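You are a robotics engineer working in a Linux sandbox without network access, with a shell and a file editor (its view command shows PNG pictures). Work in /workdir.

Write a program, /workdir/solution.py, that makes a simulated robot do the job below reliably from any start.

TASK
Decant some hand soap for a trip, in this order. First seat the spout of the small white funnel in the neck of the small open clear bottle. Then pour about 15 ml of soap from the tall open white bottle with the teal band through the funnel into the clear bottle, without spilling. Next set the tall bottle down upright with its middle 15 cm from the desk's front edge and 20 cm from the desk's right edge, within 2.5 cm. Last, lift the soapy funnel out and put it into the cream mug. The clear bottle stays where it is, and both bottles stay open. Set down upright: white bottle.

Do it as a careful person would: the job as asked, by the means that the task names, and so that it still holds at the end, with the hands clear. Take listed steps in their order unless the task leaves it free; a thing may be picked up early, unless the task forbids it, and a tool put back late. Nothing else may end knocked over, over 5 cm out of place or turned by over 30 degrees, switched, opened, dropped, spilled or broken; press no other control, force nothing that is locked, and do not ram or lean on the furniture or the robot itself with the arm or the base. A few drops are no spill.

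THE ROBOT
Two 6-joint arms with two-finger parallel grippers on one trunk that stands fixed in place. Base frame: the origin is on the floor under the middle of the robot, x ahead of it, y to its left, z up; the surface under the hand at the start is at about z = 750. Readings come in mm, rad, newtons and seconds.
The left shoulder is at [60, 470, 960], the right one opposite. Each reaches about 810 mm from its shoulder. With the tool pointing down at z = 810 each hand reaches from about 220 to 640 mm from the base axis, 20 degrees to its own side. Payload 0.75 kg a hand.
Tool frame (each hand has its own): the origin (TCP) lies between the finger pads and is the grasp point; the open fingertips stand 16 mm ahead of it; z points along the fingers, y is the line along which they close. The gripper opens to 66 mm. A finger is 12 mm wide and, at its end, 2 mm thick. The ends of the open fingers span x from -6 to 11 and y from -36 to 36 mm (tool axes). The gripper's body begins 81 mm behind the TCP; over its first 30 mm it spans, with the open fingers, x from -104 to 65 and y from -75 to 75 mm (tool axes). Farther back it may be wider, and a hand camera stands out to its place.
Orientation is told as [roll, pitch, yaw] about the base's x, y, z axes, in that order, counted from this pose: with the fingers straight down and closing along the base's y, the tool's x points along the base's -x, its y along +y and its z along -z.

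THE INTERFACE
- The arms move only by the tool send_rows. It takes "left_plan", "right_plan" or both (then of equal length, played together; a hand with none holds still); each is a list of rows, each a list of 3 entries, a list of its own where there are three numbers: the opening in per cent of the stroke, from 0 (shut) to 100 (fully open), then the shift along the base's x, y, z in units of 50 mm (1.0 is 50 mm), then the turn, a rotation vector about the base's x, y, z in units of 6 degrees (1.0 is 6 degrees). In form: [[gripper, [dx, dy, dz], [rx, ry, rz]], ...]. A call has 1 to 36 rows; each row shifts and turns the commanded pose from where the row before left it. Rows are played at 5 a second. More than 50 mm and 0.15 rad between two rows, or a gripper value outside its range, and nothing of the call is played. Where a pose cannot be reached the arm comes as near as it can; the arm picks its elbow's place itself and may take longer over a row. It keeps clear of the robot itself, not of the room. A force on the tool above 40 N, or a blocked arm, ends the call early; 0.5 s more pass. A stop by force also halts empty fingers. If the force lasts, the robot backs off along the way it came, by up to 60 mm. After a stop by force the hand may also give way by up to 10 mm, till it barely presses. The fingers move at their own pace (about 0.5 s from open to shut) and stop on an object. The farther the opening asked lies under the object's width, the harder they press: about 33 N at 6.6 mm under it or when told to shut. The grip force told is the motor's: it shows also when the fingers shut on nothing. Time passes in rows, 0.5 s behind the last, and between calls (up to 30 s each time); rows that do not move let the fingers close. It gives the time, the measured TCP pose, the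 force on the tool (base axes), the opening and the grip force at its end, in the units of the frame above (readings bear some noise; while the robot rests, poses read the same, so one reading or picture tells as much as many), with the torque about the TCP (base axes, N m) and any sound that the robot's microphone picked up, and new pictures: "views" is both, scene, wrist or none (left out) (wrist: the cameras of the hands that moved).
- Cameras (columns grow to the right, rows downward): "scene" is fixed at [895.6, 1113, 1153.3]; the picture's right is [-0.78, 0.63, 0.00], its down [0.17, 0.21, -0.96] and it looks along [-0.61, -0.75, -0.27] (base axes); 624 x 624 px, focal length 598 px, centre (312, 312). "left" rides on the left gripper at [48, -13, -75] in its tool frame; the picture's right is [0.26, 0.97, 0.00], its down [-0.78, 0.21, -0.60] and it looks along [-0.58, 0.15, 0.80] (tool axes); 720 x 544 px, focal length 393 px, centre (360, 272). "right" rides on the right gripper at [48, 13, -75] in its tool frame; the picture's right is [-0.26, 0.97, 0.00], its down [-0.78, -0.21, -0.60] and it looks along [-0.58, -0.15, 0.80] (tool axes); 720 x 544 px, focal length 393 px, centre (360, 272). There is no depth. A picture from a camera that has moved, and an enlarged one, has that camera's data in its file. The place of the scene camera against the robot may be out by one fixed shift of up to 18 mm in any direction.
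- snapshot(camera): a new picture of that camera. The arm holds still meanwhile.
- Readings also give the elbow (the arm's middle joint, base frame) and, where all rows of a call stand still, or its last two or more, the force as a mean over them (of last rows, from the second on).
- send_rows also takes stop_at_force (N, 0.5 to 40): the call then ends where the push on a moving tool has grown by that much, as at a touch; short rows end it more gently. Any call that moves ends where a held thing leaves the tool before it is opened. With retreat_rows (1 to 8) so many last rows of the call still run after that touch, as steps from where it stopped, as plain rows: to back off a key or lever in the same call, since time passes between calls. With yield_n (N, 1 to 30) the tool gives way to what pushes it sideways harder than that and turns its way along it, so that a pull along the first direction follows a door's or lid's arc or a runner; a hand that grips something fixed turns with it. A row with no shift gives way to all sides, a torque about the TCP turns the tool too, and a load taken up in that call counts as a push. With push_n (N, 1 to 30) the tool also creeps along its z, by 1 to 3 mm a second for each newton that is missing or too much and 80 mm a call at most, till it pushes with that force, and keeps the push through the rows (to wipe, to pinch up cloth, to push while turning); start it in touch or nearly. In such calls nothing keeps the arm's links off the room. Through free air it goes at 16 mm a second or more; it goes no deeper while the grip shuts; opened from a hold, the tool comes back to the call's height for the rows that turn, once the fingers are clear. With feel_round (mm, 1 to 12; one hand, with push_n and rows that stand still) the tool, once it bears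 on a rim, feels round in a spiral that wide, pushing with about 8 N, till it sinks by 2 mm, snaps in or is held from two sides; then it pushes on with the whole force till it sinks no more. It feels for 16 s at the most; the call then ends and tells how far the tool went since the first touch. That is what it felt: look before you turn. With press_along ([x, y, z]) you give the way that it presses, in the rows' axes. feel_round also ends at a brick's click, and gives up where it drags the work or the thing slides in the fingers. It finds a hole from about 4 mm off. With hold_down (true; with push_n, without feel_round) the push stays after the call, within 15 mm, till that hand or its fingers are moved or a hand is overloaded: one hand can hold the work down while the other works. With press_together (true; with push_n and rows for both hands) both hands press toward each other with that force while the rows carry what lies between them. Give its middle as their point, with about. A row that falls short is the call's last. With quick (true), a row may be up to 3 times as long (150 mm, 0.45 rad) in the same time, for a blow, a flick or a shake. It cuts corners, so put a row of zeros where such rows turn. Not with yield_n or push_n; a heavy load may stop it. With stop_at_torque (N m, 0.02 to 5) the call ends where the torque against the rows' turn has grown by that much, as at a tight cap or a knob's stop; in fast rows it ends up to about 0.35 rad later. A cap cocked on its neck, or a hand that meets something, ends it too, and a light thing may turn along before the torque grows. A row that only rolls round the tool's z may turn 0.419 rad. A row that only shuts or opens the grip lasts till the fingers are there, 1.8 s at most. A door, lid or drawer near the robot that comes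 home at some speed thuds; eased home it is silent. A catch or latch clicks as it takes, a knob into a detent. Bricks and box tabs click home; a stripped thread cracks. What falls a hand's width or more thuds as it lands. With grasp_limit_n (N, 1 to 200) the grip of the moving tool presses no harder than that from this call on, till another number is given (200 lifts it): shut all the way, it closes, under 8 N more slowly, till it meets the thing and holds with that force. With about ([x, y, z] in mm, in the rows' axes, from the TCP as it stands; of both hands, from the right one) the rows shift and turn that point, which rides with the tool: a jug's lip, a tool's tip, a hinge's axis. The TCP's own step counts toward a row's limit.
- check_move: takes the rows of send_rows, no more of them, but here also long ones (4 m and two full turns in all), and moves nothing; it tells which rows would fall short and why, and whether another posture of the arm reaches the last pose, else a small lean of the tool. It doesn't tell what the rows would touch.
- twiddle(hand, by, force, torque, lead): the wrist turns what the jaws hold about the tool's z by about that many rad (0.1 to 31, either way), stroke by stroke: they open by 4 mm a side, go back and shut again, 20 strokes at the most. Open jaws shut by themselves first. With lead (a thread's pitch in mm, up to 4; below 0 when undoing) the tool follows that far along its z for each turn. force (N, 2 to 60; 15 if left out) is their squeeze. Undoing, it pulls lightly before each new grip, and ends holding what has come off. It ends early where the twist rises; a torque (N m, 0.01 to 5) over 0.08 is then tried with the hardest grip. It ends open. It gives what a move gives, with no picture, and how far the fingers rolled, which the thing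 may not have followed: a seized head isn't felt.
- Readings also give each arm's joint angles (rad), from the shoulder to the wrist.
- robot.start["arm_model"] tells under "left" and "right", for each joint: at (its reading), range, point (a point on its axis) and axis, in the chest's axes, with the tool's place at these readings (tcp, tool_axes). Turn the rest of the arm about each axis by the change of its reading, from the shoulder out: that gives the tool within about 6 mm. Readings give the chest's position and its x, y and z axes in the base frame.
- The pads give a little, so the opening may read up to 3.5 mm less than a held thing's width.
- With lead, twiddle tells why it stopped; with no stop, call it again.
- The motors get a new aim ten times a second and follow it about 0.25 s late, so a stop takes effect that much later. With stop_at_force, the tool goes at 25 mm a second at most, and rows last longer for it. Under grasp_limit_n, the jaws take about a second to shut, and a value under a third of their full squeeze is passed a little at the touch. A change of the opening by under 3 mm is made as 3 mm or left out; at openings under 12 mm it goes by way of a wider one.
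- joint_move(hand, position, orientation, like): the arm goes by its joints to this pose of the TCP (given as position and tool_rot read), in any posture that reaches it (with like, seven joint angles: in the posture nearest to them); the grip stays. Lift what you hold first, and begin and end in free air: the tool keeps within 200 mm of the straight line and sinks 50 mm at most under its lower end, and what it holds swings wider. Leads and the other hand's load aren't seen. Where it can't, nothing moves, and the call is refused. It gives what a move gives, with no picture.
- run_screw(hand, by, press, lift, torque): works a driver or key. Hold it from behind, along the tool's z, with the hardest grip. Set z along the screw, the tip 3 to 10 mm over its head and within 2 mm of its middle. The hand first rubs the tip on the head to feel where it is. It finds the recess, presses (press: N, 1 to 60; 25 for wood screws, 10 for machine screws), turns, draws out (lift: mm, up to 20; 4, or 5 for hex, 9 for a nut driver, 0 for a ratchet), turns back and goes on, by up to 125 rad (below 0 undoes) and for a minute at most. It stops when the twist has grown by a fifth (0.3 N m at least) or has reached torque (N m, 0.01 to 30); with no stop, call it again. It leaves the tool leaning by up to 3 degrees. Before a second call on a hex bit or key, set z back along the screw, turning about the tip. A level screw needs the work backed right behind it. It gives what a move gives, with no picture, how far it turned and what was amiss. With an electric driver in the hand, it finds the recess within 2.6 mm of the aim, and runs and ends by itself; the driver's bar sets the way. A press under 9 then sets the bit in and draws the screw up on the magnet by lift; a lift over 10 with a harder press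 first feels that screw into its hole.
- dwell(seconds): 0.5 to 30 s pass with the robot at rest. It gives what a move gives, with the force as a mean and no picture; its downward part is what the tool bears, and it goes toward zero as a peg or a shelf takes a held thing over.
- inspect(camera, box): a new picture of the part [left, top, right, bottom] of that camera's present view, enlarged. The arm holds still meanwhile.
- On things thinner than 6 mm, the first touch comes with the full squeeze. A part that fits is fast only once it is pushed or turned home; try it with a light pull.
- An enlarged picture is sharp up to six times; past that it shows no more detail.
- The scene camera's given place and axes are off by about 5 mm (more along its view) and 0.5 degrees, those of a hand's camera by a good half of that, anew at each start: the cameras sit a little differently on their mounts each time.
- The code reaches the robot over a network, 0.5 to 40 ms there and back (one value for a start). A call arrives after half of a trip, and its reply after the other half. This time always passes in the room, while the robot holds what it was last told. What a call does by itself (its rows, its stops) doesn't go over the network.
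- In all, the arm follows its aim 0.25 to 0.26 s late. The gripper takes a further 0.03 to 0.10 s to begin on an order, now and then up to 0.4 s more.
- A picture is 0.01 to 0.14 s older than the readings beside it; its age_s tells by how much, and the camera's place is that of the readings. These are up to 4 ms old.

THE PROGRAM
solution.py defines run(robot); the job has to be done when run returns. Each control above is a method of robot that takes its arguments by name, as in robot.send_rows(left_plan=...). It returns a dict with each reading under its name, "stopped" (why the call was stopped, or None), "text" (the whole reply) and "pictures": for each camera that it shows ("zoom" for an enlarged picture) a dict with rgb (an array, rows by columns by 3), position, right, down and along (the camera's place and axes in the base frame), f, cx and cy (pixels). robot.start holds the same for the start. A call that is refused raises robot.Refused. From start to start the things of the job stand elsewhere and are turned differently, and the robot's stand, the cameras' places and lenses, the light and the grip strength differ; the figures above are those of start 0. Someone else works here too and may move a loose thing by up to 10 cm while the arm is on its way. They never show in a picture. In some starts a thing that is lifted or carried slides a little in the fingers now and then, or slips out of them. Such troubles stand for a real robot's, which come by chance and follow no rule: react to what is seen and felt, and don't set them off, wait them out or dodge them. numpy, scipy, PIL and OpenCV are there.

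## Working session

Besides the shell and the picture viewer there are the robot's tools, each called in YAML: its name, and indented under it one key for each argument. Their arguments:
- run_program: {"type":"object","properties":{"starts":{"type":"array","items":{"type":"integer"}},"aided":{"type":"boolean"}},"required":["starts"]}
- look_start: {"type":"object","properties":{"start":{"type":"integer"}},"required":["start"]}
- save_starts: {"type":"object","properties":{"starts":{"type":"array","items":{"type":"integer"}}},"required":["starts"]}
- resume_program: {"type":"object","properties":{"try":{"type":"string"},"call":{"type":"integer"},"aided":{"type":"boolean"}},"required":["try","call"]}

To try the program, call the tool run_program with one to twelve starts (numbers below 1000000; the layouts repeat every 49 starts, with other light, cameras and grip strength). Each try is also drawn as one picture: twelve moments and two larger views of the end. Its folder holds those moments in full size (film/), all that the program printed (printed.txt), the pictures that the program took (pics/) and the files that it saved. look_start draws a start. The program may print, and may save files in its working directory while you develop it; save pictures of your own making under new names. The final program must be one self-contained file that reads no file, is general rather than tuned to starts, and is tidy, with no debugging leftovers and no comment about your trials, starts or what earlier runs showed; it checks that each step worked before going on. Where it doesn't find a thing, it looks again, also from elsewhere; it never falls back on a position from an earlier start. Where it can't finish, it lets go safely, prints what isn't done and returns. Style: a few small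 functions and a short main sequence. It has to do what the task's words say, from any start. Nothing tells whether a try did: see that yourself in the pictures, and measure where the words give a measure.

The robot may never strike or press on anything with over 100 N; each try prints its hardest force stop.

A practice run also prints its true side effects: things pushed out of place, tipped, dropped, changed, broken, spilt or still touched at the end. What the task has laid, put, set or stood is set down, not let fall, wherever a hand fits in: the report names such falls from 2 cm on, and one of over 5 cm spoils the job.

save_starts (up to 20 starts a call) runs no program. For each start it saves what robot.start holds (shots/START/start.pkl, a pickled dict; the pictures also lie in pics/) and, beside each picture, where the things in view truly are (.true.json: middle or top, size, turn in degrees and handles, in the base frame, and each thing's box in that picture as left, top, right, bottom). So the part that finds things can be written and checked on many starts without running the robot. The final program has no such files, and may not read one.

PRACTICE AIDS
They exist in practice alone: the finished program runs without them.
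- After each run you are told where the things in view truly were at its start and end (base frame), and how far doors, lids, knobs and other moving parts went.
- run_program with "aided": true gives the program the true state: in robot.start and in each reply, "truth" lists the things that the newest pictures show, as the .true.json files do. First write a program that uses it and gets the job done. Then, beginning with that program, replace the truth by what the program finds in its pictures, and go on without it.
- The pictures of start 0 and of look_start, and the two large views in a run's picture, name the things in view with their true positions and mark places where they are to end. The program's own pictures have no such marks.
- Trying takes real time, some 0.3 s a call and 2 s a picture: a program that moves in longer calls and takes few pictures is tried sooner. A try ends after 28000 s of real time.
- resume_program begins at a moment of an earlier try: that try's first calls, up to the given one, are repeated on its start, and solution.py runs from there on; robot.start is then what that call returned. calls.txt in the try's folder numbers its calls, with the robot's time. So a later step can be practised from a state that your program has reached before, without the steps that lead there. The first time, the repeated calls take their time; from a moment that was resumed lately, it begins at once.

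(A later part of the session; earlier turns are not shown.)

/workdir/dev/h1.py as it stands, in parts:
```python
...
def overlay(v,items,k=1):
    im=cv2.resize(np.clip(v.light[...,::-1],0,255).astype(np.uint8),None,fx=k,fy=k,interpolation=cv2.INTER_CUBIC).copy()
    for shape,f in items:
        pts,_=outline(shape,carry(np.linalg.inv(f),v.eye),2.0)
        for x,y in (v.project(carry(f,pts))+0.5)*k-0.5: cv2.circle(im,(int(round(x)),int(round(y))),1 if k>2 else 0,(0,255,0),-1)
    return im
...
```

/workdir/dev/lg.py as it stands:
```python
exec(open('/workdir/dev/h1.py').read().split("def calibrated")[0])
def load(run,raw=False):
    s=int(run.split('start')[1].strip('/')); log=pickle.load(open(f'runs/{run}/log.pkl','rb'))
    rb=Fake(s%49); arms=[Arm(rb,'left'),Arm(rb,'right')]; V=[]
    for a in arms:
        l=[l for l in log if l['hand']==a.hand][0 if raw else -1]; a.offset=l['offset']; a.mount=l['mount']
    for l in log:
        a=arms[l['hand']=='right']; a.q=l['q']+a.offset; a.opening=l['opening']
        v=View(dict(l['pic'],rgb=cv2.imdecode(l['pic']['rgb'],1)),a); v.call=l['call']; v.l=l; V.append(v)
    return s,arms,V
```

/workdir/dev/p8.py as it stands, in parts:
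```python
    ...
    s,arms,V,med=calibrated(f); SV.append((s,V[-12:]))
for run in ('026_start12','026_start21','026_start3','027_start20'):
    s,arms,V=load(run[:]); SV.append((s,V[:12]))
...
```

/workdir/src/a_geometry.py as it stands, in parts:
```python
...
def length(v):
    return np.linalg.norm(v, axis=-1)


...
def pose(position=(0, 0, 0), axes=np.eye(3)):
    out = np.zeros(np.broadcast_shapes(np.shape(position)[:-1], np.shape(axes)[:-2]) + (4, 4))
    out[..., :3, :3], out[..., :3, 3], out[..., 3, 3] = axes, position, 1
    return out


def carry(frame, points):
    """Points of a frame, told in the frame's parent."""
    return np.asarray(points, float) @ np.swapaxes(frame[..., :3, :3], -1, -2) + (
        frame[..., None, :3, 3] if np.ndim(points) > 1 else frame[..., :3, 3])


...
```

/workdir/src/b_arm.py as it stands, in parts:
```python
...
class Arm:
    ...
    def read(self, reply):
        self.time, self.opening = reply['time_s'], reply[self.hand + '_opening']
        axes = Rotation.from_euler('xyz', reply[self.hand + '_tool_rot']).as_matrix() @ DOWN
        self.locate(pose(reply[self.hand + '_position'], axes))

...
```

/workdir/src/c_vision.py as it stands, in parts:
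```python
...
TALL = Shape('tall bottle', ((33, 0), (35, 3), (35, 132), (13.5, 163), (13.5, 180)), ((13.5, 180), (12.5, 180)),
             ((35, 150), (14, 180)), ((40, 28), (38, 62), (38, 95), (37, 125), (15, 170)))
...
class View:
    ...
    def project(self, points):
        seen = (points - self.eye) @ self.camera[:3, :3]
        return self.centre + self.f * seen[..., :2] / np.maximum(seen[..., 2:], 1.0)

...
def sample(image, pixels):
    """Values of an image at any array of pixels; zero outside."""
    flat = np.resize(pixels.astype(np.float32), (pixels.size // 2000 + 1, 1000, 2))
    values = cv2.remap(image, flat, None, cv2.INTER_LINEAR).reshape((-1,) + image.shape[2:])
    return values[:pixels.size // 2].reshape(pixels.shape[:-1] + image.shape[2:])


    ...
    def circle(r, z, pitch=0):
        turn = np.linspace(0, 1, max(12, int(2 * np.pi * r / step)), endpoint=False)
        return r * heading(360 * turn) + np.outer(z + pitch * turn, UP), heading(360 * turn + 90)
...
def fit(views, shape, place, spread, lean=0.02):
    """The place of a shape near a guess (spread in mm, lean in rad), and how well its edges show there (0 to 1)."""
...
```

```bash
cd /workdir; cat > dev/n.sh <<'E'
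#!/bin/sh
# notes of a run from a call on, compact
awk -v a=${2:-0} -v b=${3:-99999} '$1>=a && $1<=b' /workdir/runs/$1*/notes.txt | sed 's/  */ /g; s/ bottle//; s/\.0\([],]\)/\1/g' | cut -c1-125
E
chmod +x dev/n.sh; dev/n.sh 030 45 | grep -v "see right funnel" | head -90
```

```text
 45 true funnel [432, 57, 780] 0
 45 shut 49.60 [30.9 0.8 57.1] ax[-50. -0.3] z-0.87
 46 true funnel [433, 56, 818] 0
 47 see left funnel [432.2 54.5 792.3] ax[-1.1 -0.2] 0.58
 48 true funnel [500, -24, 897] 1
 49 true funnel [497, -23, 868] 2
 50 true funnel [500, -25, 878] 1
 51 true funnel [499, -24, 873] 2
 52 true funnel [499, -23, 874] 2
 52 viewpoint right 90.00 33.00 252.00 19.00 30.67
 53 true funnel [499, -24, 875] 2
 56 viewpoint right 0.00 33.00 252.00 19.00 29.17
 57 true funnel [500, -24, 876] 2
 60 neck [492.8 -22.9 753.7] ax[ 0.4 -0.6] 0.43 [-2.8 0.3 1.2]
 60 miss [ 3.8 -2.5 17.9] 0
 61 true funnel [495, -21, 862] 2
 62 true funnel [495, -21, 863] 2
 62 miss [-0.7 1.4 3.7] 0
 64 miss [-0.6 1.1 5.7] 2.02
 65 true funnel [495, -22, 864] 2
 66 miss [-0.9 0.2 6.2] 0.00
 67 true funnel [495, -22, 865] 2
 68 miss [-0.8 -0.1 6.7] 0.00
 69 true funnel [497, -23, 865] 2
 70 miss [ 1.6 -1.9 7.1] 0.00
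 71 true funnel [496, -21, 859] 2
 72 miss [-0.8 0.6 1.4] 0
 74 miss [-0.1 0.3 1.7] 1.79
 75 true funnel [497, -21, 857] 2
 75 true clear [496, -21, 789] 1
 76 miss [ 1.2 0.1 -0.4] 1.25
 77 true funnel [497, -22, 857] 1
 77 true clear [496, -21, 789] 0
 78 miss [ 0.8 -0.6 -0.4] 2.74
 79 true funnel [496, -22, 875] 1
 80 true funnel [499, -24, 878] 2
 81 true funnel [499, -24, 874] 2
 82 true funnel [498, -23, 874] 2
 82 viewpoint right 0.00 33.00 252.00 19.00 29.28
 83 true funnel [499, -23, 874] 2
 84 true funnel [499, -23, 875] 2
 86 viewpoint right 90.00 28.00 252.00 19.00 29.78
 90 neck [495.9 -23.6 752.8] ax[ 0.6 -0.8] 0.42 [ 3.5 -0.9 0.3]
 90 miss [ 3.1 -1.5 17.8] 0
 91 true funnel [496, -21, 862] 2
 92 true funnel [496, -21, 863] 2
 92 miss [-0.6 1. 4.9] 0
 93 true funnel [495, -21, 863] 2
 94 miss [-1. 0.8 5.7] 0.00
 95 true funnel [496, -23, 864] 2
 96 miss [-0.6 -1.1 6.6] 0.00
 97 true funnel [497, -22, 863] 2
 98 miss [ 0.8 -0.1 5.8] 0.00
 99 true funnel [497, -21, 862] 2
100 miss [0.7 0.4 4.6] 0
101 true funnel [496, -21, 861] 2
102 miss [0.2 0.8 4.1] 0
103 true funnel [496, -21, 862] 2
104 miss [-0.3 0.4 4.3] 0.00
105 true funnel [497, -22, 862] 1
106 miss [ 0.1 -0.9 4. ] 0.00
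107 true funnel [496, -22, 860] 1
108 miss [-0.4 -0.1 2.6] 0
109 true funnel [496, -22, 857] 1
110 miss [-0.1 0. -0.3] 0
111 true funnel [497, -22, 856] 1
112 miss [ 0. -0.2 -1. ] 0.79
113 true funnel [496, -21, 854] 1
114 miss [-0.1 0.5 -3.5] 0
115 true funnel [497, -21, 850] 1
115 true clear [496, -21, 789] 1
116 miss [ 0.5 0.7 -6.6] 0
117 true funnel [495, -21, 845] 1
117 true clear [496, -21, 789] 0
118 true funnel [495, -21, 844] 1
118 miss [ -0.8 0.6 -12.3] 0
119 true funnel [495, -22, 840] 1
119 true clear [496, -21, 789] 1
120 miss [ -1.5 -0.8 -16.8] 0
121 true funnel [496, -21, 837] 2
121 true clear [496, -21, 789] 0
122 miss [ -0.1 0.4 -20.3] 0
123 true funnel [497, -21, 835] 2
123 true clear [496, -21, 789] 1
124 miss [ 1.3 0.4 -22.4] 0.89
125 true funnel [496, -21, 831] 1
125 true clear [496, -21, 789] 0
130 see right clear [495.3 -24.9 753.9] ax[ 0.9 -1.8] 0.47
131 DONE seat_funnel
132 tall grip 10.00 25.00
```

```bash
cd /workdir; dev/n.sh 030 126 | head -40; cd dev; cat > p13.py <<'E'
exec(open('/workdir/dev/lg.py').read())
s,arms,V=load(sys.argv[1]); cs=list(map(int,sys.argv[2:]))
ims=[cv2.resize(np.clip(v.light[::-1,::-1,::-1]*1.2,0,255).astype(np.uint8),None,fx=.6,fy=.6,interpolation=cv2.INTER_AREA) for c in cs for v in V if v.call==c]
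ims+=[0*ims[0]]*(-len(ims)%3 if len(ims)>3 else 0)
cv2.imwrite('dev/m.png',np.vstack([np.hstack(ims[i:i+3]) for i in range(0,len(ims),3)]))
E
```

```text
130 see right clear [495.3 -24.9 753.9] ax[ 0.9 -1.8] 0.47
131 see right funnel [496. -23.5 804.4] ax[ 1.8 -1.9] 0.49
131 DONE seat_funnel
132 tall grip 10.00 25.00
134 see right tall [427.3 -89.6 752.2] ax[-1.5 -0.5] 0.30
136 see right tall [428.4 -89.6 753.8] ax[-1.8 -0.3] 0.27
138 see right tall [429. -89.4 751.8] ax[-1.6 -0. ] 0.21
140 see right tall [428.3 -89.4 751.4] ax[-1.2 -0.3] 0.20
140 TROUBLE pour the tall is not where it was
171 search tall [424. -92. 750.] ax[0. 0.] 0.39
171 search mug [356. 196. 750.] ax[0. 0.] 0.39
171 search clear [496. -24. 750.] ax[0. 0.] 0.18
197 search clear [496. -24. 750.] ax[0. 0.] 0.16
223 search clear [496. -24. 750.] ax[0. 0.] 0.15
223 TROUBLE pour cannot find the clear
253 search tall [424. -88. 750.] ax[0. 0.] 0.42
253 search mug [356. 196. 750.] ax[0. 0.] 0.39
253 search clear [496. -24. 750.] ax[0. 0.] 0.19
279 search clear [496. -24. 750.] ax[0. 0.] 0.15
305 search clear [496. -24. 750.] ax[0. 0.] 0.13
305 TROUBLE pour cannot find the clear
335 search tall [424. -92. 750.] ax[0. 0.] 0.40
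335 search mug [356. 196. 750.] ax[0. 0.] 0.40
335 search clear [496. -24. 750.] ax[0. 0.] 0.18
361 search clear [496. -24. 750.] ax[0. 0.] 0.17
387 search clear [496. -24. 750.] ax[0. 0.] 0.15
387 TROUBLE pour cannot find the clear
417 search tall [424. -88. 750.] ax[0. 0.] 0.40
417 search mug [356. 196. 750.] ax[0. 0.] 0.40
417 search clear [496. -24. 750.] ax[0. 0.] 0.21
417 search funnel [496. -21. 802.] ax[0. 0.] 0.48
418 tall grip 10.00 25.00
420 see right tall [419.7 -87.8 753.3] ax[ 0.6 -0.3] 0.24
422 see right tall [420.9 -90.9 750.3] ax[0.7 0.2] 0.21
424 see right tall [422. -91. 750.1] ax[0.8 0.5] 0.21
426 see right tall [421.4 -90.1 750.4] ax[1.2 0.2] 0.21
428 see right tall [420.6 -90.3 750.4] ax[1.9 0.1] 0.18
428 TROUBLE pour the tall is not where it was
```

```bash
cd /workdir/dev; cat > p14.py <<'E'
exec(open('/workdir/dev/lg.py').read())
s,arms,V=load('030_start3'); ims=[]
for c in (134,138,140):
    v=[v for v in V if v.call==c][0]; p,sc=fit([v],TALL,pose([428,-89,752]),4); print(sc,p[:3,3])
    im=overlay(v,[(TALL,p)],1); ims.append(cv2.resize(im[::-1,::-1],None,fx=.72,fy=.72,interpolation=cv2.INTER_AREA))
cv2.imwrite('dev/m.png',np.hstack(ims))
E
python3 p14.py
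```

```text
0.31432852 [429.9 -86.6 752.3]
0.1982566 [426.9 -90.  752. ]
0.17957884 [426.4 -89.7 751.6]
```

View /workdir/dev/m.png

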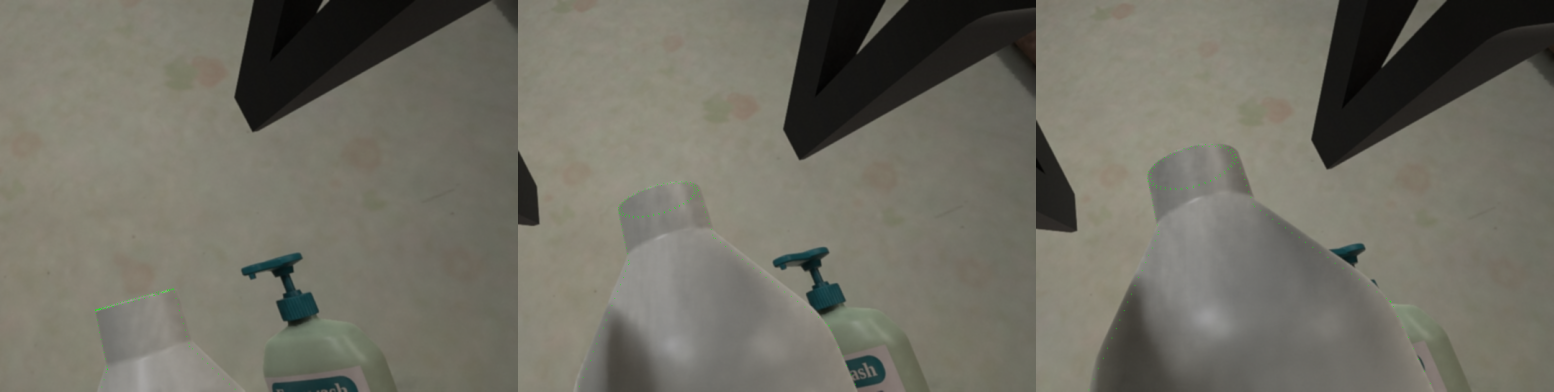

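```bash
cd /workdir/dev; cat > p15.py <<'E'
exec(open('/workdir/dev/lg.py').read())
def unwrap(sh,v,p,top,bot,k,R):
    e=carry(np.linalg.inv(p),v.eye); a=np.arctan2(e[1],e[0]); d=length(e[:2])
    z=np.arange(top,bot,-1/k)[:,None]; r=np.arange(-R,R,1/k)[None]
    ang=a+np.sign(r)*np.arccos(np.abs(r)/d)
    pts=np.stack(np.broadcast_arrays(np.abs(r)*np.cos(ang),np.abs(r)*np.sin(ang),z),-1)
    im=sample(v.light,v.project(carry(p,pts.reshape(-1,3))).reshape(pts.shape[:2]+(2,)))
    im=np.clip((im[...,::-1]-np.percentile(im,20))*2.2+70,0,255).astype(np.uint8).copy()
    for rr,zz in sh.profile:
        for sg in(-1,1): cv2.circle(im,(int(round((R+sg*rr)*k)),int((top-zz)*k)),2,(0,255,0),-1)
    for zz in range(bot,top,10): cv2.putText(im,str(zz),(0,int((top-zz)*k)+4),0,.35,(0,0,255))
    return im
ims=[]
s,arms,V=load('027_start20')
for v in V[-2:]:
    p,sc=fit([v],TALL,pose([364,-168,751]),4); print(sc); ims.append(unwrap(TALL,v,p,190,100,4.5,42))
s,arms,V=load('030_start3')
for c in (138,140):
    v=[v for v in V if v.call==c][0]; p,sc=fit([v],TALL,pose([428,-89,752]),4); ims.append(unwrap(TALL,v,p,190,100,4.5,42))
cv2.imwrite('dev/m.png',np.hstack(ims))
E
python3 p15.py
```

```text
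0.6475676790289923
0.6043366711549084
```

View /workdir/dev/m.png

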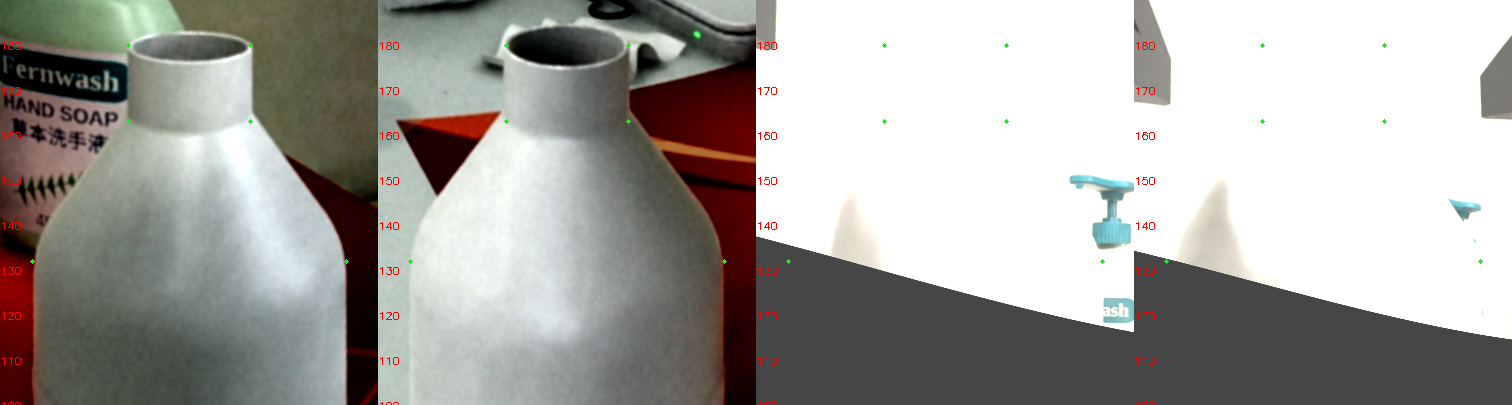

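```bash
cd /workdir; wc -l src/*.py dev/debug.py; cat src/a_geometry.py src/b_arm.py
```

```text
   87 src/a_geometry.py
  154 src/b_arm.py
  259 src/c_vision.py
  173 src/d_room.py
  288 src/e_steps.py
   41 src/f_main.py
   34 dev/debug.py
 1036 total
"""Decant hand soap: seat the funnel, pour 15 ml, set the tall bottle down, put the funnel into the mug.

Lengths are in mm, poses are 4 x 4 matrices in the base frame. All places come from the hand cameras.
"""
import itertools
from collections import namedtuple
from contextlib import suppress

import cv2
import numpy as np
from scipy.ndimage import (gaussian_filter, gaussian_filter1d, map_coordinates, maximum_filter1d, minimum_filter1d,
                           uniform_filter1d)
from scipy.optimize import least_squares, lsq_linear
from scipy.spatial.transform import Rotation

DESK = 750.0
STAND_FRONT, STAND_TOP = 165.0, 833.0  # the plate that the arms stand on
X, Y, UP = np.eye(3)
DOWN = np.diag([-1.0, 1.0, -1.0])


class Trouble(Exception):
    """A step did not work."""


# ---------------------------------------------------------------- geometry

def length(v):
    return np.linalg.norm(v, axis=-1)


def unit(v):
    return v / length(v)[..., None]


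def spin(axis, angle=1.0):
    """Rotation matrices about an axis, for one angle or an array of them."""
    vectors = np.nan_to_num(np.asarray(angle, float)[..., None] * axis)
    return Rotation.from_rotvec(vectors.reshape(-1, 3)).as_matrix().reshape(vectors.shape + (3,))


def turn_between(a, b):
    return Rotation.from_matrix(b[:3, :3] @ a[:3, :3].T).as_rotvec()


def pose(position=(0, 0, 0), axes=np.eye(3)):
    out = np.zeros(np.broadcast_shapes(np.shape(position)[:-1], np.shape(axes)[:-2]) + (4, 4))
    out[..., :3, :3], out[..., :3, 3], out[..., 3, 3] = axes, position, 1
    return out


def carry(frame, points):
    """Points of a frame, told in the frame's parent."""
    return np.asarray(points, float) @ np.swapaxes(frame[..., :3, :3], -1, -2) + (
        frame[..., None, :3, 3] if np.ndim(points) > 1 else frame[..., :3, 3])


def raised(frame, height):
    return pose(np.multiply.outer(height, UP)) @ frame


def backed(frame, distance):
    return frame @ pose(np.multiply.outer(distance, -UP))


def heading(yaw):
    return spin(UP, np.radians(yaw))[..., 0]


def tool(yaw, lean):
    """Tool axes leaning from straight down toward a heading (degrees), with the camera underneath."""
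    return spin(UP, np.radians(yaw)) @ spin(-Y, np.radians(lean)) @ DOWN


def tilt_of(frame):
    return np.degrees(np.arctan2(length(frame[..., :2, 2]), frame[..., 2, 2]))


def between(a, b, steps):
    share = np.arange(1, steps + 1) / steps
    return pose(a[:3, 3] + np.outer(share, b[:3, 3] - a[:3, 3]), spin(turn_between(a, b), share) @ a[:3, :3])


def combinations(*choices):
    return [np.array(column, float) for column in zip(*itertools.product(*choices))]


# ---------------------------------------------------------------- arms

JOINTS = [0, 1, 3, 4, 5, 6]
UPPER_ARM, FOREARM, HAND = np.array([59.5, 0.0, 300.0]), 300.0, 199.7
PLAY = np.array([1.5, 21.0, 6.0, 1.0, 1.5, 1.0]) / 1000  # how far an aim must lead each joint to overcome friction
LOOSE = PLAY > 0.003
OPEN = 66.0
FINGER_BALLS = np.array([(4, 2, 10, 7), (3, 5, -6, 11), (1, 10, -26, 18), (0, 16, -54, 27)], float)
BODY_BALLS = np.array([(0, 50, -95, 30), (0, -50, -95, 30), (0, 0, -100, 38), (50, 0, -85, 24), (-82, 0, -118, 32),
                       (-45, 0, -140, 28), (0, 0, -150, 42), (0, 0, -200, 42)], float)


def both_fingers(parts, opening):
    """Rows (x, y from the inner face, z, ...) of one finger, for both fingers in the tool frame."""
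    one = parts + np.eye(parts.shape[1])[1] * opening / 2
    return np.vstack([one, one * (1 - 2 * np.eye(parts.shape[1])[1])])


class Arm:
    """Kinematics and motion of one arm. Angles and poses are the real ones: the readings plus the joints' offsets."""

    def __init__(self, robot, hand):
        self.robot, self.hand = robot, hand
        self.side = 1 if hand == 'left' else -1
        model = robot.start['arm_model'][hand]
        self.shoulder = np.add(model['point'][1], robot.start['chest position'])
        self.limits = np.array(model['range'])[JOINTS]
        self.signs = np.array([-self.side, 1, 1, -self.side, 1, -self.side])
        self.offset, self.grip, self.claim = np.zeros(6), 100.0, ()  # claim: postures that the other arm has to leave free
        self.holds, self.held, self.width = None, None, 0  # what is in the fingers, its pose in the tool frame, the grip's width
        self.read(robot.start)
        self.mount = self.told_mount = np.linalg.inv(self.pose) @ picture_pose(robot.start['pictures'][hand])
        self.aim, self.arrived, self.slack = self.q, self.q, np.zeros(6)

    def links(self, q):
        """Elbow, wrist and the tool's pose for joint angles."""
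        a = np.moveaxis(q * self.signs, -1, 0)
        upper = spin(UP, a[0]) @ spin(Y, a[1])
        fore = upper @ spin(Y, a[2])
        axes = fore @ spin(UP, a[3]) @ spin(Y, a[4]) @ spin(UP, a[5])
        elbow = self.shoulder + upper @ UPPER_ARM
        wrist = elbow + FOREARM * fore[..., 2]
        return elbow, wrist, pose(wrist + HAND * axes[..., 2], axes)

    def joints(self, frame):
        """Joint angles for tool poses, with the wrist always bent the same way; NaN out of reach."""
        x, y, z = np.moveaxis(frame[..., :3, 3] - HAND * frame[..., :3, 2] - self.shoulder, -1, 0)
        upper, crook = length(UPPER_ARM), np.arctan2(UPPER_ARM[0], UPPER_ARM[2])
        cosine = (x * x + y * y + z * z - upper ** 2 - FOREARM ** 2) / (2 * upper * FOREARM)
        fold = np.arccos(np.where(np.abs(cosine) < 1, cosine, np.nan))
        base = np.arctan2(y, x)
        lift = np.arctan2(np.hypot(x, y), z) - np.arctan2(FOREARM * np.sin(fold), upper + FOREARM * np.cos(fold))
        m = spin(-Y, lift + fold) @ spin(-UP, base) @ frame[..., :3, :3]
        return np.stack([base, lift - crook, fold + crook, np.arctan2(m[..., 1, 2], m[..., 0, 2]),
                         np.arccos(np.clip(m[..., 2, 2], -1, 1)), np.arctan2(m[..., 2, 1], -m[..., 2, 0])], -1) * self.signs

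    def ease(self, q):
        """How far (rad) postures are from joint limits, a stretched elbow, a straight wrist and self-contact."""
        q = q - self.offset
        limit = np.minimum(q - self.limits[:, 0], self.limits[:, 1] - q).min(-1) - 0.06
        others = (q[..., 2] - 0.72, q[..., 4] - 0.22, 1.45 + q[..., 4] * np.cos(q[..., 5]))
        return np.nan_to_num(np.min([limit, *others], 0), nan=-1.0)

    def balls(self, q):
        """Balls (x, y, z, radius) that cover the fingers, the hand, the forearm and what is held."""
        elbow, wrist, frame = self.links(np.nan_to_num(q))
        hand = np.vstack([both_fingers(FINGER_BALLS, self.opening), BODY_BALLS])
        if self.holds:
            hand = np.vstack([hand, *(np.r_[carry(self.held, z * UP), r] for r, z in self.holds.balls)])
        fore = wrist[..., None, :] + (elbow - wrist)[..., None, :] * np.array([[0.2], [0.45], [0.7], [1.0]])
        centres = np.concatenate([carry(frame, hand[:, :3]), fore], -2)
        return np.concatenate([centres, np.broadcast_to(np.r_[hand[:, 3], [40] * 4][:, None], centres[..., :1].shape)], -1)

    def read(self, reply):
        self.time, self.opening = reply['time_s'], reply[self.hand + '_opening']
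        axes = Rotation.from_euler('xyz', reply[self.hand + '_tool_rot']).as_matrix() @ DOWN
        self.locate(pose(reply[self.hand + '_position'], axes))

    def locate(self, told):
        self.q = self.joints(told) + self.offset
        self.pose = self.links(self.q)[2]

    def play(self, aims, rest=0, **options):
        """Send joint aims as rows."""
        rows, frames = [], self.links(np.array([self.aim, *aims]) - self.offset)[2]
        for a, b in zip(frames, frames[1:]):
            shift, turn = b[:3, 3] - a[:3, 3], turn_between(a, b)
            n = int(max(length(shift) / 49, length(turn) / 0.148)) + 1
            rows += [[self.grip, (shift / 50 / n).tolist(), (np.degrees(turn) / 6 / n).tolist()]] * n
        rows += [[self.grip, [0, 0, 0], [0, 0, 0]]] * rest
        for i in range(0, len(rows), 36):
            reply = self.robot.send_rows(**{self.hand + '_plan': rows[i:i + 36]}, **options)
            self.read(reply)
            slipped = self.holds and self.opening < self.width - 6
            if reply['stopped'] or slipped:
                self.aim, self.arrived, self.slack = self.q, self.q, np.zeros(6)
                self.holds = None if slipped else self.holds
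                raise Trouble(reply['stopped'] or 'what was held slipped out')
        self.aim = aims[-1] if len(aims) else self.aim

    def follow(self, path, rest=0):
        """Go through joint postures, leading each joint by its play. At rest, the joints creep and use some of it up."""
        self.slack = np.clip(self.slack - (self.q - self.arrived) * LOOSE, -PLAY, PLAY)
        sag, aims = self.aim - self.q - self.slack, []
        for q, step in zip(path, np.diff([self.q, *path], axis=0)):
            self.slack = np.clip(self.slack + PLAY * step / 0.0006, -PLAY, PLAY)
            aims.append(q + sag + self.slack)
        self.play(aims, rest)
        self.arrived = self.q

    def settle(self):
        """Take the lead off the joints, so that they creep no more."""
        lead, self.slack = self.slack, np.zeros(6)
        self.play([self.aim - lead], 3)
        self.arrived = self.q

    def trace(self, frames, rest=0):
        """Go through tool poses, one per row."""
        path = self.joints(frames)
        if self.ease(path).min() < -0.15 or np.abs(np.diff([self.q, *path], axis=0)).max() > 0.6:
            raise Trouble(f'the {self.hand} arm cannot follow its path')
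        self.follow(path, rest)

    def move(self, goal, step=25.0, within=None):
        """Go straight to a pose at so many mm a row, then correct till it is within so many mm."""
        span = max(length(goal[:3, 3] - self.pose[:3, 3]), 300 * length(turn_between(self.pose, goal)))
        self.trace(between(self.pose, goal, int(span / step) + 1))
        for _ in range(6 if within else 0):
            if max(length(goal[:3, 3] - self.pose[:3, 3]), 70 * length(turn_between(self.pose, goal))) < within:
                break
            self.trace(goal[None])

    def nudge(self, point, shift):
        """Shift a point of the tool a little without turning back the shoulder or the elbow, which have much play."""
        frames = self.links(self.q + np.eye(6) / 1000)[2] @ np.linalg.inv(self.pose)
        slopes = np.c_[carry(frames, point) - point, 40 * Rotation.from_matrix(frames[:, :3, :3]).as_rotvec()].T * 1000
        going = self.slack * LOOSE
        step = lsq_linear(slopes, np.r_[shift, 0, 0, 0], (np.where(going > 0, 0, -1), np.where(going < 0, 0, 1))).x
        self.follow([self.q + step])

    def glide(self, way):
        """Go through a few joint postures, straight in joint space."""
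        self.follow(np.vstack([np.linspace(a, b, int((np.abs(b - a) * [14, 14, 12, 8, 9, 8]).max()) + 2)[1:]
                               for a, b in zip(way, way[1:])]))

    def set_opening(self, mm, squeeze=200):
        self.grip = float(np.clip(mm / OPEN * 100, 0, 100))
        self.play([], 1, grasp_limit_n=squeeze)
        self.play([], 3)

    def calibrate(self, offset, mount):
        self.offset, self.mount = offset, mount
        self.q, self.aim, self.arrived = self.q + offset, self.aim + offset, self.arrived + offset
        self.pose = self.links(self.q)[2]
```

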